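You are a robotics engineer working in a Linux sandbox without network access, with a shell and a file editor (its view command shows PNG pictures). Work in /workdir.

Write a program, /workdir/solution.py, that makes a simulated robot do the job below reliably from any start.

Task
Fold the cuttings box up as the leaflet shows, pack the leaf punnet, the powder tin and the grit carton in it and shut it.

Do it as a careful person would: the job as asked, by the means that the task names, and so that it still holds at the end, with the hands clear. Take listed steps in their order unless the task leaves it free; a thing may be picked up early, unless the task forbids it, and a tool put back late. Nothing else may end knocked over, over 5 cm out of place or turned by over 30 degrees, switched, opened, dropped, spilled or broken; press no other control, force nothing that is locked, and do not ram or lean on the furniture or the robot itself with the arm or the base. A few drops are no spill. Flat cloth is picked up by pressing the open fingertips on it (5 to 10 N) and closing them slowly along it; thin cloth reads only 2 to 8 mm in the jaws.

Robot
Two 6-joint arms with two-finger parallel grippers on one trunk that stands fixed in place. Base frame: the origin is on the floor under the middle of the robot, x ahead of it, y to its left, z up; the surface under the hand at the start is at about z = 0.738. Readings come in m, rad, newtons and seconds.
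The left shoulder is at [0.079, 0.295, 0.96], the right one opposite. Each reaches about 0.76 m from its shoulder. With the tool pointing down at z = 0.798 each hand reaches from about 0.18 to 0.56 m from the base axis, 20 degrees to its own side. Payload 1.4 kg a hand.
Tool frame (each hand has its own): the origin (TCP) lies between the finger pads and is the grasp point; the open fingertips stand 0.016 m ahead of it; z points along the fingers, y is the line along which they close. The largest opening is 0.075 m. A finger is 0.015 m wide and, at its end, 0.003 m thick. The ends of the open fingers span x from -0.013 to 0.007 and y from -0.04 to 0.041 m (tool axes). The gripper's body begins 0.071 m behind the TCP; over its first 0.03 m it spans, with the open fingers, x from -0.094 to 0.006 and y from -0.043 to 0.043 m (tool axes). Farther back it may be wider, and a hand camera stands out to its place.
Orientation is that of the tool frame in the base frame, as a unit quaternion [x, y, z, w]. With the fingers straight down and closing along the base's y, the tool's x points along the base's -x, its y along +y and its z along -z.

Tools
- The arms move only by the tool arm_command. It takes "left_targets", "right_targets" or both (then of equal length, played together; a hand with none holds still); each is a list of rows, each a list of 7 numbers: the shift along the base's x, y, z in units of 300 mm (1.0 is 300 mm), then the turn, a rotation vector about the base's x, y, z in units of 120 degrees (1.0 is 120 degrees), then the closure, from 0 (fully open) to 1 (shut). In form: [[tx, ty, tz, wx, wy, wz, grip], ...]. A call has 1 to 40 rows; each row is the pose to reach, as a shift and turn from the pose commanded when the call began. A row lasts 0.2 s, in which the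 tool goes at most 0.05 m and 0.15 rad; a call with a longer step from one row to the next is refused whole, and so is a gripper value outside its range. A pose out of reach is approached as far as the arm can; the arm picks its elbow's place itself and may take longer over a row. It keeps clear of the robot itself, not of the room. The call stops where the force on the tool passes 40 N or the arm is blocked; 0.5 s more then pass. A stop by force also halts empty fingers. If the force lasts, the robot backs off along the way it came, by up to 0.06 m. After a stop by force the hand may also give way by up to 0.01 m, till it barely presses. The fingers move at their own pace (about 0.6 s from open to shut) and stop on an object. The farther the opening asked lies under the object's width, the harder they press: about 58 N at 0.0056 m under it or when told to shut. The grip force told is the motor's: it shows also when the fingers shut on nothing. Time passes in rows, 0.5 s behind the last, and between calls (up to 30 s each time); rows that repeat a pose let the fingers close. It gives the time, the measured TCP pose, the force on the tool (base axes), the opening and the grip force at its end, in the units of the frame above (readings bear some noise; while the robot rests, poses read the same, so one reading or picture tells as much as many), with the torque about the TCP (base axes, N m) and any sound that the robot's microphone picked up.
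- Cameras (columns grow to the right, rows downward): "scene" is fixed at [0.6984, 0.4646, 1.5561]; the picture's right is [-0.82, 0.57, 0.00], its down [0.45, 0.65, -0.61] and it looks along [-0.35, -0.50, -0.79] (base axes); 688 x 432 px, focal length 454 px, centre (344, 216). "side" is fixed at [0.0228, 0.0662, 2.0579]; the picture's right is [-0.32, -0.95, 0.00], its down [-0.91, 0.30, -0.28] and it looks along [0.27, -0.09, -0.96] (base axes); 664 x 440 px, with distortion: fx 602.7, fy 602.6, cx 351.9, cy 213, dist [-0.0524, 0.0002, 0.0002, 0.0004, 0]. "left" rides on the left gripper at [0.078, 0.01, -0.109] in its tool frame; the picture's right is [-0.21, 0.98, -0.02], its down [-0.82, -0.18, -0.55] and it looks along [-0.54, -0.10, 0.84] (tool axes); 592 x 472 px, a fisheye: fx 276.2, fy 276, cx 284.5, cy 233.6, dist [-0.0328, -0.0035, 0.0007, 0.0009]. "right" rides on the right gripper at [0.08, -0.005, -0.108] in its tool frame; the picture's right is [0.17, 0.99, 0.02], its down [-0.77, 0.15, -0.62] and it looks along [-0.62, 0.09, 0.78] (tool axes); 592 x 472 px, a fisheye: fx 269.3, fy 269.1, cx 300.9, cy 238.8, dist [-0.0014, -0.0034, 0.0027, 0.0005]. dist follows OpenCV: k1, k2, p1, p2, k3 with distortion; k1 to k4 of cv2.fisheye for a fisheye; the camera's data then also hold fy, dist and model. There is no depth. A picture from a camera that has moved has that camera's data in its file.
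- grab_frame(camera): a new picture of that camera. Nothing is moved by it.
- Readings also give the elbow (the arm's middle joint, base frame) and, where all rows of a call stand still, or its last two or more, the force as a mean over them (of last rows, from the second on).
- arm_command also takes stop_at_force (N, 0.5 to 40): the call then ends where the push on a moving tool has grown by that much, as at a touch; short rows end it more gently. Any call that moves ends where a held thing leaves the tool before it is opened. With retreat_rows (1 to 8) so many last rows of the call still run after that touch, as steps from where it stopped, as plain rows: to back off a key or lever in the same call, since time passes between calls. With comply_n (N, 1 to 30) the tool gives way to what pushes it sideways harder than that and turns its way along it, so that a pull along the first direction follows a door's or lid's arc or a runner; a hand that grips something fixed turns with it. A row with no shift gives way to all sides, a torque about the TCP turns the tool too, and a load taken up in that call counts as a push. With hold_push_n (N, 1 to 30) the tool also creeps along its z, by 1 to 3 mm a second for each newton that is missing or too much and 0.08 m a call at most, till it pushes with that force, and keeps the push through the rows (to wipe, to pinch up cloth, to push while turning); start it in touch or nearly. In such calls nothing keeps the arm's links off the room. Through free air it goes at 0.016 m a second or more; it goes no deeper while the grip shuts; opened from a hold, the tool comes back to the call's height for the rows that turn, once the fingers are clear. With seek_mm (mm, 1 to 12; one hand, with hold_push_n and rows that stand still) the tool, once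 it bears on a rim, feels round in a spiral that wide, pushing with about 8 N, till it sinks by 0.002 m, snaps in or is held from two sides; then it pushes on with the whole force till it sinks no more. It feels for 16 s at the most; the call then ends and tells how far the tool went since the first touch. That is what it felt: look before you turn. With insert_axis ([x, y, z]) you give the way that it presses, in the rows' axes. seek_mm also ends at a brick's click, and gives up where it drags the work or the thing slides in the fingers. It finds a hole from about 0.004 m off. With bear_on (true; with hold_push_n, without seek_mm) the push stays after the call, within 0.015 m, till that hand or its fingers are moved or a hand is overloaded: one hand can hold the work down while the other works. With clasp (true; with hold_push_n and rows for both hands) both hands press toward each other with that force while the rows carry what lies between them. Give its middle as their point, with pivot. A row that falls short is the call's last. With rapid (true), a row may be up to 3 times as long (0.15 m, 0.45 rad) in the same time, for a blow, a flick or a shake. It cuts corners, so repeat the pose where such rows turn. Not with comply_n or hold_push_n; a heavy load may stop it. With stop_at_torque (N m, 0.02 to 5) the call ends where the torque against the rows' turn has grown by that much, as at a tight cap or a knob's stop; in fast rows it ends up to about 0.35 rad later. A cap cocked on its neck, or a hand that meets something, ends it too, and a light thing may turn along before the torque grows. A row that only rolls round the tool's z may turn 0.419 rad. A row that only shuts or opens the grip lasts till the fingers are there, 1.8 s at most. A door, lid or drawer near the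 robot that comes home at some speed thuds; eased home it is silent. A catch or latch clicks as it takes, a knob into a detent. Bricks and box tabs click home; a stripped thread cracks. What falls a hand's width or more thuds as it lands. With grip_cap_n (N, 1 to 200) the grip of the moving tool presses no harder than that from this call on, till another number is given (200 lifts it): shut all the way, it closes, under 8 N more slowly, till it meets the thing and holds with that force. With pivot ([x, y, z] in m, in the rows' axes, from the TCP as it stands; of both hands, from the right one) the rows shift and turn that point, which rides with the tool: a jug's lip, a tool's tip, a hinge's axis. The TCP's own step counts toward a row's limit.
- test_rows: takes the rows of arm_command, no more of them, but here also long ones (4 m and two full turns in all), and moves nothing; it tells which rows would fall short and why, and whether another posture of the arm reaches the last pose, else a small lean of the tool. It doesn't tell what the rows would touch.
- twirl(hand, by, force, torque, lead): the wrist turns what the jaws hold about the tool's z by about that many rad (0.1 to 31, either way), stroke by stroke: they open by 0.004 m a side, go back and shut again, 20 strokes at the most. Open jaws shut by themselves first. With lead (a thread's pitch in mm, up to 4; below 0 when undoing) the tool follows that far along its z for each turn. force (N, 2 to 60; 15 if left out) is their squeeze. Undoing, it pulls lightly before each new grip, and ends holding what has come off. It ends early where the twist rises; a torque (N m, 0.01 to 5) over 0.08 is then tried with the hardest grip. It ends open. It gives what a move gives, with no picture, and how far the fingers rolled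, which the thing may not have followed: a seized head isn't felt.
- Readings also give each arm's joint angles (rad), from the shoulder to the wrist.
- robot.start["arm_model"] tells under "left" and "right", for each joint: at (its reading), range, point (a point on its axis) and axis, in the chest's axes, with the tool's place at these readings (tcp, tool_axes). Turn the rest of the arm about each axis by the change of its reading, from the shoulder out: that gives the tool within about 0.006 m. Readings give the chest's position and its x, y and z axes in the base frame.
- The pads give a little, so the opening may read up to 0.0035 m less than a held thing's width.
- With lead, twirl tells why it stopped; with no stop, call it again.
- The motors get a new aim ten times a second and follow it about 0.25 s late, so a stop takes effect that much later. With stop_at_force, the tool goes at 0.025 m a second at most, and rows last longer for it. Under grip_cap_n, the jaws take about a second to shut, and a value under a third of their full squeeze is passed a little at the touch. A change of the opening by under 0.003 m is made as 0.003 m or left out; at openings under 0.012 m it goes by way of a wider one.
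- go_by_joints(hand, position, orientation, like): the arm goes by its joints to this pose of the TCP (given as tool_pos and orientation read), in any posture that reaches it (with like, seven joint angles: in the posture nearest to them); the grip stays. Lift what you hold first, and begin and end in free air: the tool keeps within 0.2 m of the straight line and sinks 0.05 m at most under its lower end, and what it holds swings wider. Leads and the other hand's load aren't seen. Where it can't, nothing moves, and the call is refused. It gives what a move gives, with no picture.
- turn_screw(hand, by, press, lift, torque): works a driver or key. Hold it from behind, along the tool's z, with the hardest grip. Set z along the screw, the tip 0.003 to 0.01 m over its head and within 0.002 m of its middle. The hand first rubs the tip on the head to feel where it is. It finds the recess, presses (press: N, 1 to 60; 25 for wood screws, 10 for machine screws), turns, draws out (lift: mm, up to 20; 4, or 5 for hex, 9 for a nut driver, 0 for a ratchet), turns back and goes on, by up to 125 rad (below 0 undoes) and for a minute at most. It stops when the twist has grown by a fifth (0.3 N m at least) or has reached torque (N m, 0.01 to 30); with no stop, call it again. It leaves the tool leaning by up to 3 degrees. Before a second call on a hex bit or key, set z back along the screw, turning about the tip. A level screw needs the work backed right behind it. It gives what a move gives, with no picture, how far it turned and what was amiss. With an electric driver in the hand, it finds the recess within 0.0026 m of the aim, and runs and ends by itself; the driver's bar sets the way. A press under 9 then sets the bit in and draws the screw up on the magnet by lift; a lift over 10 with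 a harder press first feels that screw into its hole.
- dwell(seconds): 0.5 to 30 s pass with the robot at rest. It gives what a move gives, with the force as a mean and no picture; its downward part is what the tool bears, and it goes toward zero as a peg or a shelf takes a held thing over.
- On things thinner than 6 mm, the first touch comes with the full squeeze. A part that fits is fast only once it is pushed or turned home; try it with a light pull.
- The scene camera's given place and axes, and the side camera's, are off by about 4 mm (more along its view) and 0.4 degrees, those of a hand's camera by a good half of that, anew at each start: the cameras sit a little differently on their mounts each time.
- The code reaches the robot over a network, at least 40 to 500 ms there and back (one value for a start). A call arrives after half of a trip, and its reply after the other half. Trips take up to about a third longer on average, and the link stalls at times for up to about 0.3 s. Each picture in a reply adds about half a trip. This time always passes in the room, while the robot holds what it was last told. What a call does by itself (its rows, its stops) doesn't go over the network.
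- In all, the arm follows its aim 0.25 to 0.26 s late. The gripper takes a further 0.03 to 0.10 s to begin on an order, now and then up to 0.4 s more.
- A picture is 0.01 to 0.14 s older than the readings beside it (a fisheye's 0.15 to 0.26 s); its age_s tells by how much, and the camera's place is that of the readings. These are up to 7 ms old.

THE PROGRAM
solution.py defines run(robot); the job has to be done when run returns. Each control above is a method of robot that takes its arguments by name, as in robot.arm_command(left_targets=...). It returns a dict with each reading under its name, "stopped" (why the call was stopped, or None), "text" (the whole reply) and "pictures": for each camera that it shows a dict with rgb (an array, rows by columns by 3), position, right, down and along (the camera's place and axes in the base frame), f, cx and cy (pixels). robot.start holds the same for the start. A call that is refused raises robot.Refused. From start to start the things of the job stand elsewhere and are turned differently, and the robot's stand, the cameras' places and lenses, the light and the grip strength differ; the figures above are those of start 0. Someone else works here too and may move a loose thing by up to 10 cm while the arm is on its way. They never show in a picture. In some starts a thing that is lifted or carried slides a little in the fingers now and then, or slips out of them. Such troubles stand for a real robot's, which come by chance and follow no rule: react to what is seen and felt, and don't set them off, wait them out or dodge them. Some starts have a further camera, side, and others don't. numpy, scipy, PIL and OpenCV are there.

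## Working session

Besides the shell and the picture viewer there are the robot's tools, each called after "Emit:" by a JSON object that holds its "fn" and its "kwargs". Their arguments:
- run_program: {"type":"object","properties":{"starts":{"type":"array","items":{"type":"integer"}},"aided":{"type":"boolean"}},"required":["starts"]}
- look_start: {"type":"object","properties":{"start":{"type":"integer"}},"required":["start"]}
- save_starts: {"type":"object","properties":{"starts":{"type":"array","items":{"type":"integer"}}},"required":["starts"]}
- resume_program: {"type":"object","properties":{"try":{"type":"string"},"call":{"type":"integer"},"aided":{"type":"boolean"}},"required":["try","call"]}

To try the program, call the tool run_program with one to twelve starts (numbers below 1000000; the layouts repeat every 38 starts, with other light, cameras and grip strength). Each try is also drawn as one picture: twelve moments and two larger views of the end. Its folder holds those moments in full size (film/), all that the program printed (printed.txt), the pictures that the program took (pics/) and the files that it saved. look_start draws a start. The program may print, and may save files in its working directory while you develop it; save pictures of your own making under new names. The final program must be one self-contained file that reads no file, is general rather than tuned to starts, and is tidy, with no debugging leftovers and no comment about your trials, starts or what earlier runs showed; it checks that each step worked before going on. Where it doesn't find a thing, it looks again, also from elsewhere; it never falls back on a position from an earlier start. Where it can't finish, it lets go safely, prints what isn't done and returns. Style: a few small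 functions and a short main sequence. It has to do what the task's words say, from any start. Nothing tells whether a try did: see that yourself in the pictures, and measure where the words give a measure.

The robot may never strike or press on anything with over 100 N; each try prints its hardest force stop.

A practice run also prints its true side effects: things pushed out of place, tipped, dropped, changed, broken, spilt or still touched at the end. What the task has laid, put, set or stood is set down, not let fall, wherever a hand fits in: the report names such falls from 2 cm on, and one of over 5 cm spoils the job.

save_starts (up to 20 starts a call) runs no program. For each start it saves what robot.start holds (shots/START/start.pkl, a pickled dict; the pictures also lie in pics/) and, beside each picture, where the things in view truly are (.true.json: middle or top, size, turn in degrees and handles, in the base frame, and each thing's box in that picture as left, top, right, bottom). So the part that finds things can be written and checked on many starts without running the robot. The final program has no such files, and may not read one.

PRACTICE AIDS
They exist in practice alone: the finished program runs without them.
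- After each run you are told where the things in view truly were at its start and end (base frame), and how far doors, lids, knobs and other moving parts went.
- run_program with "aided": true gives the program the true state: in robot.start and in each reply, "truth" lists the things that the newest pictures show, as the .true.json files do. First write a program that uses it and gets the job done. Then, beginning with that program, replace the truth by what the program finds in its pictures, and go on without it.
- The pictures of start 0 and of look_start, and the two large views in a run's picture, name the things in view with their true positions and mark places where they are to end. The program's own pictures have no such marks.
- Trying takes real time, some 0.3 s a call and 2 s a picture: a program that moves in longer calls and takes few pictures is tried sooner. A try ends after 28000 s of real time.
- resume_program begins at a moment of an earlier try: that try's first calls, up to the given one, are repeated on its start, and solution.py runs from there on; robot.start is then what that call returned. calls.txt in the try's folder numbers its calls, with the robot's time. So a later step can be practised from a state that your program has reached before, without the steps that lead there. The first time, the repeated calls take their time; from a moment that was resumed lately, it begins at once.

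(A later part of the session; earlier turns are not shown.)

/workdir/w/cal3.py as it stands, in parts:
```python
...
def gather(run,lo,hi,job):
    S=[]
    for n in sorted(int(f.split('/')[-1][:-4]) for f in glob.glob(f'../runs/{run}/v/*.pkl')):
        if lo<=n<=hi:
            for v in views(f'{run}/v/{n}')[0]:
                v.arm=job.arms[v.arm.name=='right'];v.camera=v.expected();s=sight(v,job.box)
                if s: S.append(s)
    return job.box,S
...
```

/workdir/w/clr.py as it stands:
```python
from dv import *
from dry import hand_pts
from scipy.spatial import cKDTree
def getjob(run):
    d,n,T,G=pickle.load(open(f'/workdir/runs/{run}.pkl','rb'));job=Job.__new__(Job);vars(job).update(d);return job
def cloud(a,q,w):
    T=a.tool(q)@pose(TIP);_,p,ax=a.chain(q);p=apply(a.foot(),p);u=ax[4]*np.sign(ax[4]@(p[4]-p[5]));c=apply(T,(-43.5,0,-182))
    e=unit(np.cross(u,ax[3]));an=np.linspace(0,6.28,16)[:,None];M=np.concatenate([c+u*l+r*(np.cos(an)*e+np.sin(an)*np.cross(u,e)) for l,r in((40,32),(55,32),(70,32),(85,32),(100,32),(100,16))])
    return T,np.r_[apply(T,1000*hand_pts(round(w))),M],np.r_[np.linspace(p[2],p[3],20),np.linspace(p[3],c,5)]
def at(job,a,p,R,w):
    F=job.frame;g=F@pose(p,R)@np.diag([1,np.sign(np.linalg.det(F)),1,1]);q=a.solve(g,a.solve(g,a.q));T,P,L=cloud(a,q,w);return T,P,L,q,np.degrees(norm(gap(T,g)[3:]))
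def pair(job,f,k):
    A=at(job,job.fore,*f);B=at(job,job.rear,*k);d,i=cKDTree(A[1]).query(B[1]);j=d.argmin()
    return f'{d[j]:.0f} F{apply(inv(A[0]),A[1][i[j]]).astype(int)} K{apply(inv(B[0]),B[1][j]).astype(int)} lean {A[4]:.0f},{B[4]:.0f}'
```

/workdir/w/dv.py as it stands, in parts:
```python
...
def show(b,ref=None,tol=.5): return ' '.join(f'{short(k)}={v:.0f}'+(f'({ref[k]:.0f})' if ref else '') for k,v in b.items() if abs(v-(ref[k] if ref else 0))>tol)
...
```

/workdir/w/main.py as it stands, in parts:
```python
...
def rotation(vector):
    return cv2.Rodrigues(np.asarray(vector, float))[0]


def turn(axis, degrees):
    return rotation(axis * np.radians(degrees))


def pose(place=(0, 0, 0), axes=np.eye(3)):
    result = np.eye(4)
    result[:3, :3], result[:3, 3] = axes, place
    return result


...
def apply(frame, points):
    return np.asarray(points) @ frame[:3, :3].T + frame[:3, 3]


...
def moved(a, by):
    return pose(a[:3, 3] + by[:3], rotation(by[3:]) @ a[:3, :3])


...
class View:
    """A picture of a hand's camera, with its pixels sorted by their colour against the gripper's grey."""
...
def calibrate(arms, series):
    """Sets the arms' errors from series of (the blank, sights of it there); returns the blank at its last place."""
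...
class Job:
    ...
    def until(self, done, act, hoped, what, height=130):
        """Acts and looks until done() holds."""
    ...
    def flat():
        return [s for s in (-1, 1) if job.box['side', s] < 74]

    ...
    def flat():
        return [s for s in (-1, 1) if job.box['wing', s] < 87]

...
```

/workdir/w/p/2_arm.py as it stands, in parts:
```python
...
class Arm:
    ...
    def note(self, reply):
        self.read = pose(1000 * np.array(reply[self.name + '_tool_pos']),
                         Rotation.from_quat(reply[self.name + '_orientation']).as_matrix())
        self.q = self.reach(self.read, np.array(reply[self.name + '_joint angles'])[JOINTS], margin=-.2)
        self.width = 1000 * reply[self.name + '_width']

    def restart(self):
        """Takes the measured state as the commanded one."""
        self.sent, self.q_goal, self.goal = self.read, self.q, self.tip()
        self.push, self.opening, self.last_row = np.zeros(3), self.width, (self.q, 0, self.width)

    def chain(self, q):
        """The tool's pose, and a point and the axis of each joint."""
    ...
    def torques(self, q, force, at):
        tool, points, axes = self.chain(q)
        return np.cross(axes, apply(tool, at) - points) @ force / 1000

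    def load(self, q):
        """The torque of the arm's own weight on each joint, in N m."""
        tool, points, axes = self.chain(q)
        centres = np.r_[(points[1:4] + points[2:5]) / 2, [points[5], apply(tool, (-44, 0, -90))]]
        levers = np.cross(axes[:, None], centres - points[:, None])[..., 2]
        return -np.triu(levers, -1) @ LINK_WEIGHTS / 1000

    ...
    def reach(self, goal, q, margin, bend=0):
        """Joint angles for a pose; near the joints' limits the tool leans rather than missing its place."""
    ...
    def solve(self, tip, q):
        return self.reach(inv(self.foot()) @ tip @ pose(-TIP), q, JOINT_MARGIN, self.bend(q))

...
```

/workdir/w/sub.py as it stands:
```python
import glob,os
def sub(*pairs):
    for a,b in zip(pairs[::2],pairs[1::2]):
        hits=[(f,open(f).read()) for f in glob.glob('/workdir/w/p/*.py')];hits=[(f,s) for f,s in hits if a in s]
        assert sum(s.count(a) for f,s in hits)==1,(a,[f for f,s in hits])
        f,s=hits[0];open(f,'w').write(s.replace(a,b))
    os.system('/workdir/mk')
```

```bash
cd /workdir/w; grep -H "^CAL\|^STEP.*sides" ../runs/05[89]*/log.txt ../runs/060*/log.txt | cut -c1-140; cat > t3.py <<'E'
from cal3 import *
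D={}
for run in('060_start0','060_start8','058_start23','059_start23'):
    ns=[int(l.split()[1]) for l in open(f'../runs/{run}/log.txt') if l.startswith('CAL')]
    if len(ns)<2: continue
    st=sorted(int(f.split('/')[-1][:-4]) for f in glob.glob(f'../runs/{run}/st/*.pkl'));ser=[]
    for n,lo in((ns[0],0),(ns[-1],ns[-1]-39)):
        m=[k for k in st if k>n][0];j=getjob(f'{run}/st/{m}');T=pickle.load(open(f'../runs/{run}/st/{m}.pkl','rb'))[2]
        b,S=gather(run,lo,n,j);ser.append((b,T['cuttings box'],[(s.view.arm.name=='right',s.view.q,s.view.mount,s.camera,s.weight) for s in S]))
    D[run]=j.arms,ser;print(run,[len(s[2]) for s in ser])
pickle.dump(D,open('sights.pkl','wb'))
E
python t3.py
```

```text
../runs/058_start0/log.txt:CAL 13 [8] x=377 y=78 yaw=187 1cpu
../runs/058_start23/log.txt:CAL 13 [8] x=339 y=42 yaw=181 1cpu
../runs/058_start8/log.txt:CAL 13 [8] x=355 y=1 yaw=8 1cpu
../runs/059_start23/log.txt:CAL 13 [8] x=338 y=42 yaw=181 true x=337 y=42 yaw=-179 1cpu
../runs/059_start23/log.txt:CAL 90 [8, 18] x=379 y=46 yaw=180 true x=378 y=45 yaw=180 3cpu
../runs/059_start23/log.txt:STEP sides up
../runs/059_start8/log.txt:CAL 13 [8] x=355 y=1 yaw=8 true x=362 y=4 yaw=9 1cpu
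../runs/059_start8/log.txt:CAL 66 [8, 18] x=385 y=-45 yaw=1 true x=391 y=-42 yaw=1 3cpu
../runs/059_start8/log.txt:STEP sides up
../runs/060_start0/log.txt:CAL 13 [8] x=377 y=79 yaw=187 true x=387 y=72 yaw=-174 1cpu
../runs/060_start0/log.txt:CAL 95 [8, 18] x=381 y=47 yaw=181 true x=392 y=40 yaw=-179 4cpu
../runs/060_start0/log.txt:STEP 101 sides up
../runs/060_start8/log.txt:CAL 13 [8] x=355 y=1 yaw=8 true x=362 y=4 yaw=9 1cpu
../runs/060_start8/log.txt:CAL 66 [8, 18] x=386 y=-45 yaw=1 true x=391 y=-42 yaw=1 3cpu
../runs/060_start8/log.txt:STEP 72 sides up
060_start0 [8, 18]
060_start8 [8, 18]
059_start23 [8, 18]
```

```bash
cd /workdir/w; cat > t4.py <<'E'
from clr import *
np.set_printoptions(precision=3)
D=pickle.load(open('sights.pkl','rb'))
def jac(a,q):
    t,p,ax=a.chain(q);return np.c_[np.cross(ax,t[:3,3]-p),ax].T
def model(a,x,tilt):
    E=USUAL_ERRORS+x[:24].reshape(4,6)*ERROR_SIZES*np.c_[[1.5,3,1,1]];c=x[12:15]*20
    def tool(q):
        d=np.linalg.solve(jac(a,q),np.r_[c,0,0,0]);d/=max(1,abs(d).max()/.18)
        return pose(a.points[0])@pose(axes=rotation(tilt*x[15:18]*.01))@pose(-a.points[0])@a.chain(q+d+E[0]+E[1]*a.load(q))[0]
    return tool,E,c
for run,(arms,ser) in D.items():
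  for i,a in enumerate(arms):
    for tilt in(0,1):
        def res(x):
            tool,E,c=model(a,x,tilt);r=[x]
            for k,(b,t,S) in enumerate(ser):
                B=pose(1000*np.array(t['centre'])-1.5*Z+.4*x[24+4*k:27+4*k],turn(Z,t['yaw']+.3*x[27+4*k]))
                r+=[w@gap(ROOM,inv(B@cam)@tool(q)@m@moved(ROOM,E[3])) for j,q,m,cam,w in S if j==i]
            return np.concatenate(r)
        f=least_squares(res,np.zeros(32),loss='soft_l1',f_scale=2);tool,E,c=model(a,f.x,tilt)
        qs=[a.reach(pose((x,295*a.side,z),aim(0)),a.q,0) for x,z in((350,800),(350,950),(450,800))]
        print(run[4:],a.name[0],tilt,round(f.cost),E[0],(E[1]*1000).round(1)[1:5],c.round(),(tilt*f.x[15:18]*10).round(),*[(tool(q)-a.chain(q)[0])[:3,3].round() for q in qs])
E
python t4.py
```

```text
start0 l 0 27 [ 0.007 -0.029  0.024  0.053  0.058  0.026] [ 1.5  1.5 11.7 15.8] [20. -8. -1.] [-0. -0.  0.] [-2. -1.  2.] [-1. -1.  0.] [-1. -2.  2.]
start0 l 1 15 [ 0.007 -0.015  0.02   0.057  0.056  0.027] [ 1.4  1.5 11.3 18.4] [20. -7. -3.] [ -3. -15.  -3.] [-1. -1.  2.] [-1. -1.  0.] [-1. -2.  2.]
start0 r 0 44 [ 0.002 -0.014  0.002  0.003 -0.     0.007] [1.  1.2 8.1 8.5] [ 3. -2. -1.] [ 0. -0. -0.] [ 1. -1.  0.] [ 0. -1. -0.] [ 0. -1. -1.]
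start0 r 1 16 [ 0.002  0.005 -0.001  0.007 -0.007  0.009] [ 0.9  0.6  8.2 12.9] [ 3. -2. -3.] [ -2. -20.   1.] [ 1. -1. -0.] [-1. -0. -0.] [ 0. -0. -0.]
start8 l 0 38 [ 0.003 -0.022  0.015 -0.043  0.005  0.014] [ 1.1  1.6  8.7 13.6] [-4.  1.  2.] [-0.  0. -0.] [0. 0. 1.] [ 0.  0. -0.] [ 0. -0.  1.]
start8 l 1 13 [ 0.002  0.     0.01  -0.037 -0.     0.015] [ 0.9  0.9  8.2 16.9] [-5.  1. -0.] [  0. -21.  -1.] [-0. -0.  1.] [-1. -0. -0.] [ 0. -1.  1.]
start8 r 0 59 [-0.    -0.016  0.019  0.033  0.013 -0.021] [ 1.2  1.5  8.8 15.2] [14.  3.  1.] [0. 0. 0.] [-3. -1.  1.] [-1. -1. -0.] [-3. -1. -0.]
start8 r 1 15 [ 0.002 -0.002  0.019  0.036  0.002 -0.018] [ 1.   0.9  8.7 11.9] [14.  1. -2.] [ -8. -20.   1.] [-2. -1.  1.] [-2.  1. -0.] [-2. -0.  1.]
start23 l 0 220 [ 0.008 -0.003  0.016 -0.013 -0.008  0.045] [ 0.9  0.6  5.3 20.6] [22.  6.  7.] [-0.  0. -0.] [17.  1.  2.] [20.  1.  1.] [17. -0.  0.]
start23 l 1 206 [ 0.008  0.006  0.015 -0.011 -0.014  0.045] [ 0.7  0.3  6.2 20.8] [23.  7.  5.] [  4. -12.  -4.] [19.  0.  2.] [21. -0.  1.] [18. -1.  1.]
start23 r 0 222 [-0.014 -0.001  0.021 -0.051 -0.016 -0.032] [0.3 0.2 0.3 7.9] [21.  4.  4.] [ 0. -0. -0.] [24.  1. -1.] [27.  1. -3.] [25. -1. -2.]
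start23 r 1 209 [-0.009  0.012  0.016 -0.046 -0.022 -0.031] [ 0.3  0.   1.1 11.5] [21.  3.  3.] [ -2. -16.  -4.] [25.  1. -1.] [27.  1. -3.] [25. -0. -2.]
```

```bash
cd /workdir/w
cat > e.py <<'E'
from sub import sub
sub("""[7, 7, 12, .008, .01, .01], [2.3""","""[1.5, 1.5, 12, .008, .008, .004], [2.3""",
"""        self.errors, self.sliding = USUAL_ERRORS, np.zeros(6)
        self.note(start)
        self.restart()
""","""        self.note(start)
        self.middle, self.sliding = self.reach(pose(self.points[0] + 270 * X, aim(0)), self.q, 0), np.zeros(6)
        self.assume(USUAL_ERRORS)
        self.restart()

    def assume(self, errors):
        \"\"\"Sets the errors, and the trim by which the readings still give the tool's place in the middle posture.\"\"\"
        self.errors, self.trim = errors, np.zeros(6)
        self.foot = pose(self.points[0], rotation(errors[2, 3:])) @ pose(-self.points[0])
        self.trim[:3] = gap(self.tool(self.middle), self.chain(self.middle)[0])[:3]
        self.foot = pose(errors[2, :3] - TABLE_GUESS * Z) @ self.foot
""",
"""    def torques(self, q, force, at):
        tool, points, axes = self.chain(q)
        return np.cross(axes, apply(tool, at) - points) @ force / 1000
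""","""    def jacobian(self, q, at=0 * Z):
        tool, points, axes = self.chain(q)
        return np.c_[np.cross(axes, apply(tool, at) - points), axes].T
""",
"""        return self.errors[0] + self.errors[1] * self.load(q)

    def foot(self):
        return pose(self.points[0] - TABLE_GUESS * Z) @ moved(ROOM, self.errors[2]) @ pose(-self.points[0])
""","""        \"\"\"How far the joints truly stand from their readings.\"\"\"
        trim = np.linalg.solve(self.jacobian(q), self.trim)
        return self.errors[0] + self.errors[1] * self.load(q) + trim / max(1, abs(trim).max() / MOST_TRIM)
""",
"self.foot() @ self.chain","self.foot @ self.chain","inv(self.foot())","inv(self.foot)",
"TABLE_GUESS = 738\n","TABLE_GUESS, MOST_TRIM = 738, .18\n",
"""        low, high, weight = self.range[0] + margin, self.range[1] - margin, np.repeat([1, 16], 3)
        q = np.clip(q, low, high)
        for _ in range(30):
            tool, points, axes = self.chain(q + bend)
            jacobian = np.c_[np.cross(axes, tool[:3, 3] - points), axes] * weight
            bounds = np.maximum(low - q, -.3) - 1e-9, np.minimum(high - q, .3) + 1e-9
            change = lsq_linear(jacobian.T, weight * gap(tool, goal), bounds, 'bvls').x
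""","""        low, high = self.range[0] + margin - np.minimum(bend, 0), self.range[1] - margin - np.maximum(bend, 0)
        q, weight = np.clip(q, low, high), np.diag([1, 1, 1, 16, 16, 16])
        for _ in range(30):
            bounds = np.maximum(low - q, -.3) - 1e-9, np.minimum(high - q, .3) + 1e-9
            miss = gap(self.chain(q + bend)[0], goal)
            change = lsq_linear(weight @ self.jacobian(q + bend), weight @ miss, bounds, 'bvls').x
""",
"aims = q + self.torques(q, push, TIP + at) * (GIVE + self.errors[1]) + FRICTION * self.sliding",
"aims = q + push @ self.jacobian(q, TIP + at)[:3] / 1000 * (GIVE + self.errors[1]) + FRICTION * self.sliding",
"arm.errors = USUAL_ERRORS + errors * ERROR_SIZES","arm.assume(USUAL_ERRORS + errors * ERROR_SIZES)",
"np.clip(385, near + 95","np.clip(378, near + 95",
"range(-6, 125, 6)","range(-42 if 'ear' in name else -6, 125, 6)",
"angle=150, seconds=10, moment=160, last=4.6)","angle=151, seconds=10, moment=160, last=3.3)",
"""    job.until(lambda: not flat(), act, {('side', -1): 85, ('side', 1): 85}, 'the sides are not up')""",
"""    ears = {('ear', s, end): -20 for s in (-1, 1) for end in (-1, 1)}
    job.until(lambda: not flat(), act, {('side', -1): 89, ('side', 1): 89, **ears}, 'the sides are not up')""",
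"way(first, 54, 70, 6, 10 + 10 * s), way(first, 54, 30, 6, 10 + 10 * s)","way(first, 64, 70, 12, 10 + 10 * s), way(first, 64, 30, 12, 10 + 10 * s)",
"crease - 5 * out + HALF_CARD * Z","crease - 4 * out + HALF_CARD * Z",
"span, wide = length + 5, length + 10","span, wide = length + 4, length + 16",
"way(-3, wide, wide, height=12))","way(-3, wide, wide, height=12),\n           way(-3, wide, wide, height=10, seconds=.6))",
"if job.box['side', s] < 14:","if job.box['side', s] < 8:","if job.box['wing', s] < 14:","if job.box['wing', s] < 9:","if job.box['flap'] < 14:","if job.box['flap'] < 9:",
)
E
python e.py; cat > t5.py <<'E'
from clr import *
import types
np.set_printoptions(precision=3)
D=pickle.load(open('sights.pkl','rb'))
for run,(arms,ser) in D.items():
    st=pickle.load(open(f"../shots/{run.split('start')[1]}/start.pkl",'rb'));arms=[Arm(st,n) for n in('left','right')];S2=[]
    for b,t,S in ser:
        L=[]
        for j,q,m,cam,w in S:
            v=View.__new__(View);v.arm,v.q,v.mount=arms[j],q,m;L.append(Sight(v,cam,w))
        S2.append((b,L));t0=time.time();print(run,show(calibrate(arms,S2)),t['centre'],t['yaw'],[a.trim[:3].round() for a in arms],[a.errors[2].round(3) for a in arms],round(time.time()-t0))
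print(arms[0].points[0])
E
python t5.py
```

```text
060_start0 x=389 y=72 yaw=186 [0.387, 0.072, 0.739] -174.0 [array([20., -7., -5.]), array([ 2., -2., -1.])] [array([-0.109,  0.146,  0.564, -0.002, -0.018, -0.001]), array([ 0.109, -0.146,  0.602, -0.   , -0.023,  0.   ])] 3
060_start0 x=393 y=41 yaw=181 [0.392, 0.04, 0.739] -179.0 [array([22., -6., -4.]), array([ 3., -2., -3.])] [array([-0.526, -0.387,  0.142, -0.003, -0.018, -0.001]), array([ 0.526,  0.387,  0.356, -0.002, -0.021,  0.   ])] 7
060_start8 x=360 y=4 yaw=9 [0.362, 0.004, 0.738] 9.0 [array([-6.,  2., -1.]), array([14.,  0., -5.])] [array([ 0.02 , -0.225,  2.234,  0.   , -0.024, -0.   ]), array([-0.02 ,  0.225,  0.309, -0.005, -0.025,  0.001])] 2
060_start8 x=392 y=-42 yaw=1 [0.391, -0.042, 0.738] 1.0 [array([-4.,  1., -0.]), array([16.,  0., -2.])] [array([ 0.184, -0.324,  1.303,  0.001, -0.022, -0.   ]), array([-0.184,  0.324,  1.664, -0.007, -0.022,  0.001])] 6
059_start23 x=336 y=42 yaw=181 [0.378, 0.045, 0.733] 180.0 [array([ 3.,  3., -1.]), array([-6., -1.,  1.])] [array([-0.01 ,  0.051,  7.409,  0.002, -0.016,  0.   ]), array([ 0.01 , -0.051,  7.829,  0.003, -0.018, -0.   ])] 3
059_start23 x=378 y=47 yaw=180 [0.378, 0.045, 0.733] 180.0 [array([ 4.,  3., -0.]), array([-5., -0., -1.])] [array([-0.085, -0.595,  7.151,  0.004, -0.015,  0.001]), array([ 0.085,  0.595,  5.553,  0.001, -0.019, -0.001])] 7
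[ 60.1 300.  919.1]
```

```bash
cd /workdir; sed -i 's/a.foot()/a.foot/' w/clr.py w/dry2.py; ./sol ""; nproc
```

```text
2
```

Emit:
{"fn": "run_program", "kwargs": {"starts": [0,8,23], "aided": true}}

```text
start 0: the program ran to its end; ended at 1179 s after 476 calls; force stops 0; side effects: none; picture: runs/063_start0/film.png
truly, at the start (base frame, m): cuttings box middle [0.387, 0.072, 0.739], turned -174.0 degrees; leaf punnet middle [0.358, -0.304, 0.748], turned 26.0 degrees; cuttings box inside top [0.387, 0.07, 0.741], turned -174.0 degrees; powder tin middle [0.362, 0.353, 0.748], turned -54.0 degrees; grit carton middle [0.577, 0.16, 0.748], turned -134.0 degrees; cuttings box right lid wing middle [0.311, -0.124, 0.739], turned to 0.0 degrees (shut 90.0, open 0.0); cuttings box right back ear middle [0.29, -0.033, 0.739], turned to 0.0 degrees (shut 90.0, open 0.0); cuttings box lid middle [0.406, -0.111, 0.739], turned to -0.0 degrees (shut 90.0, open 0.0); cuttings box back wall middle [0.397, -0.022, 0.739], turned to -0.0 degrees (shut 90.0, open 0.0); cuttings box inner wall middle [0.371, 0.223, 0.739], turned to -0.0 degrees (shut 90.0, open 0.0); cuttings box lid flap middle [0.415, -0.196, 0.739], turned to 0.0 degrees (shut 90.0, open 0.0); cuttings box wall top middle [0.374, 0.195, 0.739], turned to -0.0 degrees (shut 90.0, open 0.0); cuttings box right side middle [0.28, 0.061, 0.739], turned to -0.0 degrees (shut 90.0, open 0.0); cuttings box front wall middle [0.377, 0.166, 0.739], turned to -0.0 degrees (shut 90.0, open 0.0); cuttings box right front ear middle [0.27, 0.155, 0.739], turned to -0.0 degrees (shut 90.0, open 0.0); cuttings box left lid wing middle [0.502, -0.104, 0.739], turned to 0.0 degrees (shut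 90.0, open 0.0)
truly, at the end (base frame, m): cuttings box middle [0.369, 0.089, 0.739], turned -175.0 degrees; leaf punnet middle [0.403, 0.093, 0.751], turned 97.0 degrees; cuttings box inside top [0.37, 0.087, 0.741], turned -175.0 degrees; powder tin middle [0.333, 0.112, 0.751], turned -148.0 degrees; grit carton middle [0.336, 0.055, 0.751], turned -175.0 degrees; cuttings box wall top middle [0.363, 0.154, 0.791], turned to 82.0 degrees (shut 90.0, open 0.0); cuttings box front wall middle [0.363, 0.158, 0.765], turned to 89.5 degrees (shut 90.0, open 0.0); cuttings box inner wall middle [0.364, 0.151, 0.766], turned to 97.1 degrees (shut 90.0, open 0.0); cuttings box left front ear middle [0.415, 0.159, 0.765], turned to 89.6 degrees (shut 90.0, open 0.0); cuttings box right front ear middle [0.311, 0.149, 0.765], turned to 89.6 degrees (shut 90.0, open 0.0); cuttings box lid middle [0.378, 0.001, 0.841], turned to 52.2 degrees (shut 90.0, open 0.0); cuttings box lid flap middle [0.375, 0.031, 0.917], turned to 37.6 degrees (shut 90.0, open 0.0); cuttings box right lid wing middle [0.299, 0.013, 0.84], turned to 90.2 degrees (shut 90.0, open 0.0); cuttings box left lid wing middle [0.452, 0.028, 0.84], turned to 91.9 degrees (shut 90.0, open 0.0); cuttings box back wall middle [0.378, 0.004, 0.759], turned to 50.4 degrees (shut 90.0, open 0.0); cuttings box left side middle [0.451, 0.097, 0.765], turned to 89.6 degrees (shut 90.0, open 0.0)
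truly, parts that move: cuttings box right lid wing turns from 90 (shut) to 0 (open) degrees: 0 at the start, 0 to 172 on the way, 90.2 at the end; cuttings box right back ear turns from 90 (shut) to 0 (open) degrees: 0 at the start, -44.2 to 142.4 on the way, 89.6 at the end; cuttings box lid turns from 90 (shut) to 0 (open) degrees: -0 at the start, -0.8 to 88.1 on the way, 52.2 at the end; cuttings box back wall turns from 90 (shut) to 0 (open) degrees: -0 at the start, -1.2 to 90.5 on the way, 50.4 at the end; cuttings box inner wall turns from 90 (shut) to 0 (open) degrees: -0 at the start, -0.1 to 115 on the way, 97.1 at the end; cuttings box lid flap turns from 90 (shut) to 0 (open) degrees: 0 at the start, 0 to 141.1 on the way, 37.6 at the end; cuttings box wall top turns from 90 (shut) to 0 (open) degrees: -0 at the start, -0.4 to 97.4 on the way, 82 at the end; cuttings box right side turns from 90 (shut) to 0 (open) degrees: -0 at the start, -0 to 150.8 on the way, 89.2 at the end
Stopped: the lid is not shut. Not done: back wall up and lid shut.

start 8: the program ran to its end; ended at 915 s after 345 calls; force stops 0; side effects: none; picture: runs/063_start8/film.png
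truly, at the start (base frame, m): cuttings box middle [0.362, 0.004, 0.738], turned 9.0 degrees; leaf punnet middle [0.302, 0.389, 0.747], turned -18.0 degrees; cuttings box inside top [0.362, 0.005, 0.739], turned 9.0 degrees; powder tin middle [0.399, -0.397, 0.747], turned -16.0 degrees; grit carton middle [0.509, 0.319, 0.746], turned 33.0 degrees; cuttings box left front ear middle [0.271, -0.107, 0.738], turned to -0.0 degrees (shut 90.0, open 0.0); cuttings box left side middle [0.256, -0.013, 0.738], turned to -0.0 degrees (shut 90.0, open 0.0); cuttings box front wall middle [0.377, -0.09, 0.738], turned to -0.0 degrees (shut 90.0, open 0.0); cuttings box lid middle [0.333, 0.186, 0.738], turned to 0.0 degrees (shut 90.0, open 0.0); cuttings box wall top middle [0.381, -0.118, 0.738], turned to -0.0 degrees (shut 90.0, open 0.0); cuttings box left lid wing middle [0.238, 0.174, 0.738], turned to 0.0 degrees (shut 90.0, open 0.0); cuttings box back wall middle [0.347, 0.097, 0.738], turned to -0.0 degrees (shut 90.0, open 0.0); cuttings box left back ear middle [0.241, 0.08, 0.738], turned to 0.0 degrees (shut 90.0, open 0.0); cuttings box inner wall middle [0.386, -0.146, 0.738], turned to -0.0 degrees (shut 90.0, open 0.0); cuttings box lid flap middle [0.32, 0.27, 0.738], turned to 0.0 degrees (shut 90.0, open 0.0); cuttings box right lid wing middle [0.427, 0.204, 0.738], turned to 0.0 degrees (shut 90.0, open 0.0)
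truly, at the end (base frame, m): cuttings box middle [0.364, -0.064, 0.738], turned 8.0 degrees; leaf punnet middle [0.401, -0.059, 0.75], turned -82.0 degrees; cuttings box inside top [0.364, -0.063, 0.739], turned 8.0 degrees; powder tin middle [0.399, -0.397, 0.747], turned -16.0 degrees; grit carton middle [0.336, -0.018, 0.749], turned 1.0 degrees; cuttings box right back ear middle [0.407, 0.011, 0.763], turned to 84.0 degrees (shut 90.0, open 0.0); cuttings box left back ear middle [0.3, 0.004, 0.763], turned to 67.3 degrees (shut 90.0, open 0.0); cuttings box right side middle [0.445, -0.053, 0.764], turned to 90.0 degrees (shut 90.0, open 0.0); cuttings box lid flap middle [0.329, 0.186, 0.758], turned to 78.0 degrees (shut 90.0, open 0.0); cuttings box back wall middle [0.351, 0.03, 0.738], turned to 0.0 degrees (shut 90.0, open 0.0); cuttings box wall top middle [0.374, -0.13, 0.789], turned to 82.4 degrees (shut 90.0, open 0.0); cuttings box left side middle [0.284, -0.076, 0.764], turned to 91.5 degrees (shut 90.0, open 0.0); cuttings box inner wall middle [0.373, -0.126, 0.765], turned to 96.7 degrees (shut 90.0, open 0.0); cuttings box front wall middle [0.374, -0.133, 0.764], turned to 89.5 degrees (shut 90.0, open 0.0); cuttings box left front ear middle [0.323, -0.137, 0.763], turned to 89.6 degrees (shut 90.0, open 0.0); cuttings box right lid wing middle [0.413, 0.132, 0.757], turned to 93.9 degrees (shut 90.0, open 0.0)
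truly, parts that move: cuttings box left front ear turns from 90 (shut) to 0 (open) degrees: -0 at the start, -54 to 143 on the way, 89.6 at the end; cuttings box left side turns from 90 (shut) to 0 (open) degrees: -0 at the start, -0 to 153.4 on the way, 91.5 at the end; cuttings box front wall turns from 90 (shut) to 0 (open) degrees: -0 at the start, -0.1 to 90.5 on the way, 89.5 at the end; cuttings box lid turns from 90 (shut) to 0 (open) degrees: 0 at the start, -0.1 to 1 on the way, -0 at the end; cuttings box wall top turns from 90 (shut) to 0 (open) degrees: -0 at the start, -0.5 to 97.7 on the way, 82.4 at the end; cuttings box left lid wing turns from 90 (shut) to 0 (open) degrees: 0 at the start, 0 to 172 on the way, 92.9 at the end; cuttings box back wall turns from 90 (shut) to 0 (open) degrees: -0 at the start, -1.2 to 0.1 on the way, 0 at the end; cuttings box left back ear turns from 90 (shut) to 0 (open) degrees: 0 at the start, -54 to 142.4 on the way, 67.3 at the end
Stopped: the grit carton is not packed. Not done: packing, back wall up and lid shut.

start 23: the program ran to its end; ended at 878 s after 308 calls; force stops 0; side effects: none; picture: runs/063_start23/film.png
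truly, at the start (base frame, m): cuttings box middle [0.337, 0.042, 0.733], turned -179.0 degrees; leaf punnet middle [0.285, 0.298, 0.742], turned -20.0 degrees; cuttings box inside top [0.337, 0.04, 0.735], turned -179.0 degrees; powder tin middle [0.382, 0.264, 0.743], turned 85.0 degrees; grit carton middle [0.371, -0.407, 0.742], turned 44.0 degrees; cuttings box inner wall middle [0.334, 0.194, 0.733], turned to -0.0 degrees (shut 90.0, open 0.0); cuttings box wall top middle [0.335, 0.166, 0.733], turned to -0.0 degrees (shut 90.0, open 0.0); cuttings box front wall middle [0.335, 0.137, 0.733], turned to -0.0 degrees (shut 90.0, open 0.0); cuttings box right back ear middle [0.231, -0.054, 0.733], turned to 0.0 degrees (shut 90.0, open 0.0); cuttings box left front ear middle [0.442, 0.139, 0.733], turned to -0.0 degrees (shut 90.0, open 0.0); cuttings box right lid wing middle [0.244, -0.147, 0.733], turned to 0.0 degrees (shut 90.0, open 0.0); cuttings box right front ear middle [0.228, 0.135, 0.733], turned to -0.0 degrees (shut 90.0, open 0.0); cuttings box back wall middle [0.338, -0.053, 0.733], turned to -0.0 degrees (shut 90.0, open 0.0); cuttings box lid middle [0.34, -0.142, 0.733], turned to 0.0 degrees (shut 90.0, open 0.0); cuttings box right side middle [0.23, 0.04, 0.733], turned to -0.0 degrees (shut 90.0, open 0.0); cuttings box left side middle [0.444, 0.044, 0.733], turned to -0.0 degrees (shut 90.0, open 0.0)
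truly, at the end (base frame, m): cuttings box middle [0.374, 0.049, 0.733], turned -179.0 degrees; leaf punnet middle [0.382, 0.368, 0.742], turned -7.0 degrees; cuttings box inside top [0.374, 0.047, 0.735], turned -179.0 degrees; powder tin middle [0.476, 0.321, 0.743], turned 95.0 degrees; grit carton middle [0.371, -0.407, 0.742], turned 44.0 degrees; cuttings box lid flap middle [0.38, -0.203, 0.754], turned to 78.8 degrees (shut 90.0, open 0.0); cuttings box wall top middle [0.372, 0.115, 0.785], turned to 84.1 degrees (shut 90.0, open 0.0); cuttings box front wall middle [0.372, 0.118, 0.759], turned to 89.5 degrees (shut 90.0, open 0.0); cuttings box inner wall middle [0.373, 0.111, 0.76], turned to 95.1 degrees (shut 90.0, open 0.0); cuttings box left lid wing middle [0.454, -0.137, 0.752], turned to 94.1 degrees (shut 90.0, open 0.0); cuttings box lid middle [0.378, -0.136, 0.733], turned to 0.0 degrees (shut 90.0, open 0.0); cuttings box right lid wing middle [0.296, -0.14, 0.751], turned to 73.2 degrees (shut 90.0, open 0.0); cuttings box left front ear middle [0.425, 0.116, 0.759], turned to 89.6 degrees (shut 90.0, open 0.0); cuttings box right front ear middle [0.32, 0.113, 0.759], turned to 89.6 degrees (shut 90.0, open 0.0); cuttings box left side middle [0.456, 0.051, 0.759], turned to 89.9 degrees (shut 90.0, open 0.0); cuttings box right side middle [0.293, 0.047, 0.759], turned to 89.9 degrees (shut 90.0, open 0.0)
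truly, parts that move: cuttings box inner wall turns from 90 (shut) to 0 (open) degrees: -0 at the start, -0 to 112.4 on the way, 95.1 at the end; cuttings box wall top turns from 90 (shut) to 0 (open) degrees: -0 at the start, -0.5 to 97.8 on the way, 84.1 at the end; cuttings box front wall turns from 90 (shut) to 0 (open) degrees: -0 at the start, -0.1 to 90.5 on the way, 89.5 at the end; cuttings box right back ear turns from 90 (shut) to 0 (open) degrees: 0 at the start, -62.5 to 142.8 on the way, 83.9 at the end; cuttings box left front ear turns from 90 (shut) to 0 (open) degrees: -0 at the start, -34.6 to 143.1 on the way, 89.6 at the end; cuttings box right lid wing turns from 90 (shut) to 0 (open) degrees: 0 at the start, 0 to 160.4 on the way, 73.2 at the end; cuttings box right front ear turns from 90 (shut) to 0 (open) degrees: -0 at the start, -62.5 to 143.2 on the way, 89.6 at the end; cuttings box back wall turns from 90 (shut) to 0 (open) degrees: -0 at the start, -1.5 to -0 on the way, -0 at the end
Stopped: the lid's wings and flap are not up. Not done: wings and flap up, packing, back wall up and lid shut.
```

```bash
cd /workdir; for s in 0 8 23; do echo == $s; grep -E '^(STEP|LOOK|END)|!!' runs/063_start$s/log.txt | sed -E 's/ [0-9]+cpu//' | cut -c1-190; done
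```

```text
== 0
STEP 0 laying out the blank
LOOK 117 err:  | 
STEP 117 sides up
LOOK 132 err: ear+-=-2(0) | 
LOOK 158 err:  | 
STEP 158 ears in
LOOK 176 err:  | 
LOOK 194 err:  | 
STEP 194 front wall up and locked
219 562s lock_front:953 Fl at[0 -66 17] off[0 -4 3] w9.2 | top=80 inner=100 !! heard: click, click
LOOK 228 err: top=85(82) inner=95(98) ear+-=85(90) ear--=85(90) | 
STEP 228 wings and flap up
LOOK 268 err: top=85(82) inner=95(98) lid=3(0) flap=72(78) ear+-=86(90) ear--=85(90) wing-=97(94) | 
STEP 268 packing
LOOK 322 err: top=85(82) inner=95(98) lid=8(-0) flap=63(78) ear+-=86(90) wing+=97(93) ear--=86(90) wing-=99(94) | 
STEP 322 back wall up and lid shut
LOOK 355 err: top=85(82) inner=95(97) back=49(50) flap=88(45) side+=91(89) ear+-=86(90) ear++=84(90) wing+=97(90) ear--=85(90) ear-+=83(90) wing-=91(93) | 
LOOK 379 err: top=85(82) inner=95(97) flap=88(39) side+=92(89) ear+-=86(90) ear++=84(90) ear--=85(90) ear-+=83(90) wing-=91(92) | 
LOOK 403 err: y=70(69) top=85(82) inner=95(97) back=49(50) lid=53(52) flap=88(38) side+=91(89) ear+-=87(90) ear++=84(90) ear--=86(90) ear-+=83(90) | 
LOOK 427 err: top=85(82) inner=95(97) back=49(50) flap=88(38) side+=91(89) ear+-=87(90) ear++=84(90) wing+=93(90) ear--=86(90) ear-+=83(90) | 
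LOOK 451 err: top=85(82) inner=95(97) back=49(50) lid=53(52) flap=88(38) side+=91(89) ear+-=87(90) ear++=84(90) ear--=86(90) ear-+=83(90) | 
LOOK 475 err: top=85(82) inner=95(97) back=49(50) lid=54(52) flap=88(38) side+=91(89) ear+-=87(90) ear++=84(90) ear--=86(90) ear-+=83(90) | 
END Stopped: the lid is not shut. Not done: back wall up and lid shut.
== 8
STEP 0 laying out the blank
LOOK 67 err:  | 
STEP 67 sides up
LOOK 77 err:  | 
LOOK 87 err:  | 
LOOK 97 err: lid=2(-0) | 
LOOK 128 err:  | 
STEP 128 ears in
LOOK 146 err:  | 
LOOK 164 err:  | 
STEP 164 front wall up and locked
189 534s lock_front:953 Fr at[0 -66 17] off[1 -4 2] w9.2 | top=80 inner=100 !! heard: click, click
LOOK 198 err: top=85(82) inner=95(97) ear+-=84(90) ear--=85(90) | 
STEP 198 wings and flap up
LOOK 238 err: top=85(82) inner=95(97) ear+-=85(90) ear--=85(90) | 
STEP 238 packing
END Stopped: the grit carton is not packed. Not done: packing, back wall up and lid shut.
== 23
STEP 0 laying out the blank
LOOK 96 err:  | 
STEP 96 sides up
LOOK 127 err:  | 
STEP 127 ears in
LOOK 145 err:  | 
LOOK 163 err:  | 
STEP 163 front wall up and locked
188 524s lock_front:953 Fl at[0 -66 17] off[0 -5 3] w9.5 | top=80 inner=100 !! heard: click, click
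LOOK 197 err: top=95(84) ear+-=84(90) ear--=85(90) | 
STEP 197 wings and flap up
LOOK 237 err: top=95(84) flap=81(79) ear+-=85(90) wing+=83(85) ear--=85(90) | 
LOOK 251 err: top=95(84) lid=-2(0) flap=81(79) ear+-=85(90) wing+=68(73) ear--=85(90) | 
LOOK 265 err: top=94(84) lid=-2(0) ear+-=86(90) wing+=72(74) ear--=85(90) | 
LOOK 279 err: top=95(84) lid=-2(0) flap=81(79) ear+-=86(90) wing+=67(73) ear--=86(90) | 
LOOK 293 err: top=95(84) lid=-2(0) ear+-=86(90) wing+=69(73) ear--=85(90) | 
LOOK 307 err: top=95(84) lid=-2(0) ear+-=86(90) wing+=69(73) ear--=86(90) | 
END Stopped: the lid's wings and flap are not up. Not done: wings and flap up, packing, back wall up and lid shut.
```

```bash
cd /workdir; ./lg 063_start0 322 379 | grep -v "look:\|see_box" | cut -c1-210
```

```text
LOOK 322 0cpu err: top=85(82) inner=95(98) lid=8(-0) flap=63(78) ear+-=86(90) wing+=97(93) ear--=86(90) wing-=99(94)
STEP 322 back wall up and lid shut
323 start_back_wall:1052 F[-38 -66 32] off[2 1 2] w30.0
324 start_back_wall:1053 F[-38 -66 32] off[1 0 -5] w9.0 | y=57 yaw=-177 inner=99  punnet=[414  62  14]
325 start_back_wall:1054 K[75 199 27] off[4 -1 -2] w26.0
326 start_back_wall:1055 K[75 199 28] off[2 0 -2] w2.5 | x=379 wing+=90
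327 start_back_wall:1056 K[75 103 130] off[4 8 -3] w2.5 | x=378 yaw=-178 front=90 top=83 inner=98 ear++=87 ear-+=87 tilt=3  punnet=[413  62  16] der tin=[345  79  16]  carton=[343  28  20]
328 start_back_wall:1056 K[75 103 130] off[4 8 -3] w2.5
329 start_back_wall:1057 K[75 157 141] w19.5 | x=380 y=55 yaw=-177 ear-+=84 tilt=0  punnet=[415  61  14] der tin=[347  76  14]  carton=[345  24  14]
330 start_back_wall:1058 K[90 300 160] off[1 2 -3] w19.5 | back=20 ear++=84
331 start_back_wall:1059 F[-38 -66 70] off[2 1 -1] w24.0 | front=90
332 raise_back_wall:1076 K[0 302 55] w55.5
333 raise_back_wall:1077 F[0 -85 40] off[2 0 1] w0.0
334 raise_back_wall:1078 F[0 -72 40] off[2 -2 -3] w0.0 K[0 156 35] off[-1 1 4] w55.5 | x=379 y=62 yaw=-178 back=38 lid=5 side+=89  punnet=[412  69  14] der tin=[344  88  14]  carton=[343  33  14]
335 raise_back_wall:1079 F[0 -72 40] off[1 -1 -3] w0.0 K[0 104 56] off[1 0 -2] w55.5 | x=378 y=61 back=71 lid=6 ear++=88 ear-+=88
336 raise_back_wall:1080 F[0 -72 40] off[2 1 -2] w0.0 K[0 66 67] off[0 2 -2] w55.5 | x=379 y=59 back=90 lid=19 ear++=90 ear-+=90  carton=[343  31  14]
337 raise_back_wall:1081 F[0 -72 40] off[2 -1 -2] w0.0 K[0 53 56] w55.8 | y=60 lid=51
338 tuck_lid:1092 K[0 52 57] off[0 2 -3] w55.5 | lid=55
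339 tuck_lid:1093 F[0 -14 139] w40.0
340 tuck_lid:1094 F[0 -38 107] off[0 1 -2] w40.0 K[0 53 58] off[3 -1 -5] w55.5 | y=61 lid=68  carton=[343  33  14]
341 tuck_lid:1095 F[0 -30 94] off[2 -1 -1] w40.3 K[0 58 62] off[3 -1 -3] w55.8 | x=378 y=59 back=86 lid=77 flap=76  punnet=[411  67  14] der tin=[343  85  14]  carton=[342  30  14]
342 tuck_lid:1096 F[0 -35 86] off[1 3 7] w40.0 K[0 58 62] off[3 -1 -5] w55.8
343 tuck_lid:1097 F[0 -40 75] off[1 7 16] w40.0 K[0 58 62] off[4 -1 -4] w55.8
344 tuck_lid:1098 F[0 -43 71] off[2 -3 -5] w40.0 K[0 58 62] off[4 -1 -3] w55.5 | back=90 lid=83 flap=53
345 tuck_lid:1099 F[0 -49 59] off[2 1 1] w40.0 K[0 58 62] off[3 -3 -1] w55.8 | lid=87 flap=22
346 tuck_lid:1100 K[0 120 110] off[0 1 2] w61.7
347 tuck_lid:1101 K[0 120 110] off[-1 0 3] w61.7
348 tuck_lid:1101 K[0 310 130] off[0 2 -1] w61.7 | flap=20
349 tuck_lid:1102 F[0 -51 99] w46.0 | lid=72 flap=40
LOOK 355 1cpu err: top=85(82) inner=95(97) back=49(50) flap=88(45) side+=91(89) ear+-=86(90) ear++=84(90) wing+=97(90) ear--=85(90) ear-+=83(90) wing-=91(93)
356 raise_back_wall:1076 K[0 302 55] w56.3 | ear++=86 ear-+=87
357 raise_back_wall:1077 F[0 -85 40] off[2 -1 0] w0.0
358 raise_back_wall:1078 F[0 -72 40] w0.0 K[0 156 35] off[2 -1 1] w56.3
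359 raise_back_wall:1079 F[0 -72 40] off[3 3 1] w0.0 K[0 104 56] off[2 -3 2] w56.3 | yaw=-178 back=56
360 raise_back_wall:1080 F[0 -72 40] off[3 4 1] w0.0 K[0 66 67] off[1 0 -5] w56.3 | back=76 lid=56 ear++=89 ear-+=89
361 raise_back_wall:1081 F[0 -72 40] off[3 3 1] w0.0 K[0 53 56] off[1 3 -8] w56.3 | back=85 lid=70
362 tuck_lid:1092 K[0 52 57] off[1 3 -8] w56.3 | back=87
363 tuck_lid:1093 F[0 -14 139] off[-1 3 3] w40.0
364 tuck_lid:1094 F[0 -38 107] off[-1 2 -3] w40.0 K[0 53 58] off[3 0 -7] w56.3 | x=377 y=63 yaw=-177 back=85 lid=72 flap=47  punnet=[410  70  14] der tin=[342  88  14]  carton=[341  33  14]
365 tuck_lid:1095 F[0 -30 94] off[0 -3 -4] w40.3 K[0 58 62] off[2 0 -4] w56.5 | x=376 y=61 lid=76 flap=72 wing-=92  punnet=[409  68  14] der tin=[341  86  14]  carton=[340  31  14]
366 tuck_lid:1096 F[0 -35 86] off[1 -3 -8] w40.3 K[0 58 62] off[2 0 -4] w56.3 | y=60 back=86 lid=81 flap=66
367 tuck_lid:1097 F[0 -40 75] off[1 -1 -7] w40.0 K[0 58 62] off[2 0 -4] w56.3 | lid=85 flap=53
368 tuck_lid:1098 F[0 -43 71] off[2 -2 -7] w40.0 K[0 58 62] off[3 -1 -4] w56.3 | y=61 back=88 flap=44
369 tuck_lid:1099 F[0 -49 59] w40.0 K[0 58 62] off[3 -2 -2] w56.3 | back=90 lid=87 flap=12 ear++=90 ear-+=90
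370 tuck_lid:1100 K[0 120 110] w62.2
371 tuck_lid:1101 K[0 120 110] w62.2
372 tuck_lid:1101 K[0 310 130] w62.2
373 tuck_lid:1102 F[0 -51 99] w46.0 | lid=72 flap=33
LOOK 379 1cpu err: top=85(82) inner=95(97) flap=88(39) side+=92(89) ear+-=86(90) ear++=84(90) ear--=85(90) ear-+=83(90) wing-=91(92)
```

```bash
cd /workdir; ./lg 063_start8 67 122 | grep -v "look:\|see_box" | cut -c1-150; echo; ./lg 063_start0 117 152 | grep -v "look:\|see_box" | cut -c1-150
```

```text
LOOK 67 0cpu err: 
STEP 67 sides up
68 nip:822 F[111 -20 11] w67.2
69 nip:824 F[105 -20 2] off[4 -1 -3] w53.5 | x=376
70 nip:829 F[104 -20 10] off[-19 1 -10] w0.0 | x=377 side+=2
71 until:615 K[0 310 130] off[1 1 -2] w9.9 F[104 -20 130] w9.9 | x=376
LOOK 77 1cpu err: 
78 nip:822 F[111 -20 11] w67.1
79 nip:824 F[105 -20 2] off[3 -2 -3] w52.8 | x=374 side+=3
80 nip:829 F[104 -20 10] off[-21 0 -10] w0.0 | x=373
81 until:615 K[0 310 130] w9.9 F[104 -20 130] off[-3 -1 0] w9.9 | x=372
LOOK 87 1cpu err: 
88 nip:822 F[111 -20 11] off[1 -1 -2] w66.8
89 nip:824 F[105 -20 2] off[3 0 -3] w53.3 | x=370 side+=4
90 nip:829 F[104 -20 10] off[-19 2 -10] w0.7
91 until:615 K[0 310 130] w9.9 F[104 -20 130] off[-2 -1 0] w10.6
LOOK 97 1cpu err: lid=2(-0)
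98 nip:822 F[111 -20 11] w67.1
99 nip:824 F[105 -20 2] off[3 -1 -3] w53.3 | x=367
100 nip:829 F[104 -20 10] off[1 -2 -3] w52.8 | side+=19
101 nip:829 F[103 -20 13] off[-1 -2 -4] w52.2 | side+=28
102 nip:830 F[109 -20 73] w63.1 | side+=10
103 nip:822 F[-111 -20 11] off[2 1 -2] w67.2
104 nip:824 F[-105 -20 2] off[4 4 -7] w51.0 | x=370
105 nip:829 F[-104 -20 10] off[8 3 -9] w50.3 | x=369 side-=17
106 nip:829 F[-103 -20 13] off[8 3 -10] w47.6 | side-=24
107 nip:830 F[-109 -20 73] off[-2 1 -1] w62.6 | x=367 y=-40 side-=8
108 act:868 F[-120 -50 90] off[0 -1 -2] w62.6
109 hold_down:808 K[0 45 15] off[1 2 -1] w0.0
110 hold_down:809 K[0 45 3] off[5 5 -2] w0.0 | x=368 y=-41
111 swing:850 F[-119 -35 17] w47.7
112 swing:851 F[-63 -35 46] off[-4 0 3] w47.9 | side-=74
113 swing:853 F[-24 -35 27] off[12 -1 -3] w48.2 | side-=151 ear--=-43 ear-+=-43
114 swing:853 F[-24 -35 27] off[15 -2 -7] w48.2 | x=367 side-=158 ear--=-70 ear-+=-70
115 swing:855 F[-80 -35 71] off[-1 -1 -2] w47.7 | side-=93 ear--=-37 ear-+=-37
116 swing:857 F[-80 -35 80] off[-2 -1 1] w47.7
117 swing:850 F[118 -35 19] off[1 -2 0] w47.7
118 swing:851 F[66 -35 47] off[2 -2 1] w47.9 | x=368 side+=79
119 swing:853 F[24 -35 29] off[0 -3 -2] w48.0 | side+=151 ear+-=-45 ear++=-45
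120 swing:853 F[24 -35 29] off[-1 -3 -3] w48.0 | y=-42 side+=153 ear+-=-54 ear++=-54
121 swing:855 F[80 -35 72] off[2 0 0] w47.7 | x=369 side+=91 ear+-=-27 ear++=-27
122 swing:857 F[80 -35 80] w47.7

LOOK 117 0cpu err: 
STEP 117 sides up
118 nip:822 F[111 -20 11] off[2 -2 -3] w67.5
119 nip:824 F[105 -20 2] off[3 -2 -4] w51.7 | x=378
120 nip:829 F[104 -20 10] off[1 -2 -4] w51.2 | side+=18
121 nip:829 F[103 -20 13] off[0 -2 -5] w48.5 | side+=25
122 nip:830 F[109 -20 73] off[1 -1 -2] w62.5 | x=379 yaw=-177 side+=9
123 nip:822 F[-111 -20 11] w66.5
124 nip:824 F[-105 -20 2] off[4 1 -7] w50.5 | x=381 y=53 yaw=-178
125 nip:829 F[-104 -20 10] off[28 -2 -16] w0.0 | x=379
126 until:615 F[-104 -20 130] w10.0 K[0 310 130] off[0 2 -1] w10.0 | x=378
LOOK 132 1cpu err: ear+-=-2(0)
133 nip:822 F[-111 -20 11] off[2 0 -4] w66.8
134 nip:824 F[-105 -20 2] off[4 1 -8] w53.0 | x=381 y=54
135 nip:829 F[-104 -20 10] off[6 1 -10] w52.2 | side-=18
136 nip:829 F[-103 -20 13] off[6 1 -11] w49.8 | x=380 side-=25
137 nip:830 F[-109 -20 73] off[1 0 3] w62.8 | x=379 side-=9
138 act:868 F[-120 -50 90] off[1 -3 -1] w62.8
139 hold_down:808 K[0 45 15] off[1 1 -4] w0.0
140 hold_down:809 K[0 45 3] off[6 5 -3] w0.0 | y=55
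141 swing:850 F[-119 -35 17] off[2 2 0] w49.8
142 swing:851 F[-63 -35 46] off[0 1 2] w47.0 | side-=83
143 swing:853 F[-24 -35 27] off[13 -3 -7] w47.3 | x=378 side-=158 ear--=-70 ear-+=-70
144 swing:853 F[-24 -35 27] off[14 -3 -8] w47.3 | side-=160 ear--=-74 ear-+=-74
145 swing:855 F[-80 -35 71] w46.7 | side-=94 ear--=-40 ear-+=-40
146 swing:857 F[-80 -35 80] w46.7
147 swing:850 F[118 -35 19] off[0 -2 0] w46.7
148 swing:851 F[66 -35 47] off[11 -2 -3] w47.3 | side+=65
149 swing:853 F[24 -35 29] off[-2 -3 0] w47.0 | x=379 side+=149 ear+-=-36 ear++=-35
150 swing:853 F[24 -35 29] off[-3 -2 -1] w47.0 | side+=151 ear+-=-44 ear++=-44
151 swing:855 F[80 -35 72] off[2 -2 0] w46.7 | side+=89 ear+-=-21 ear++=-21
152 swing:857 F[80 -35 80] w46.7
```

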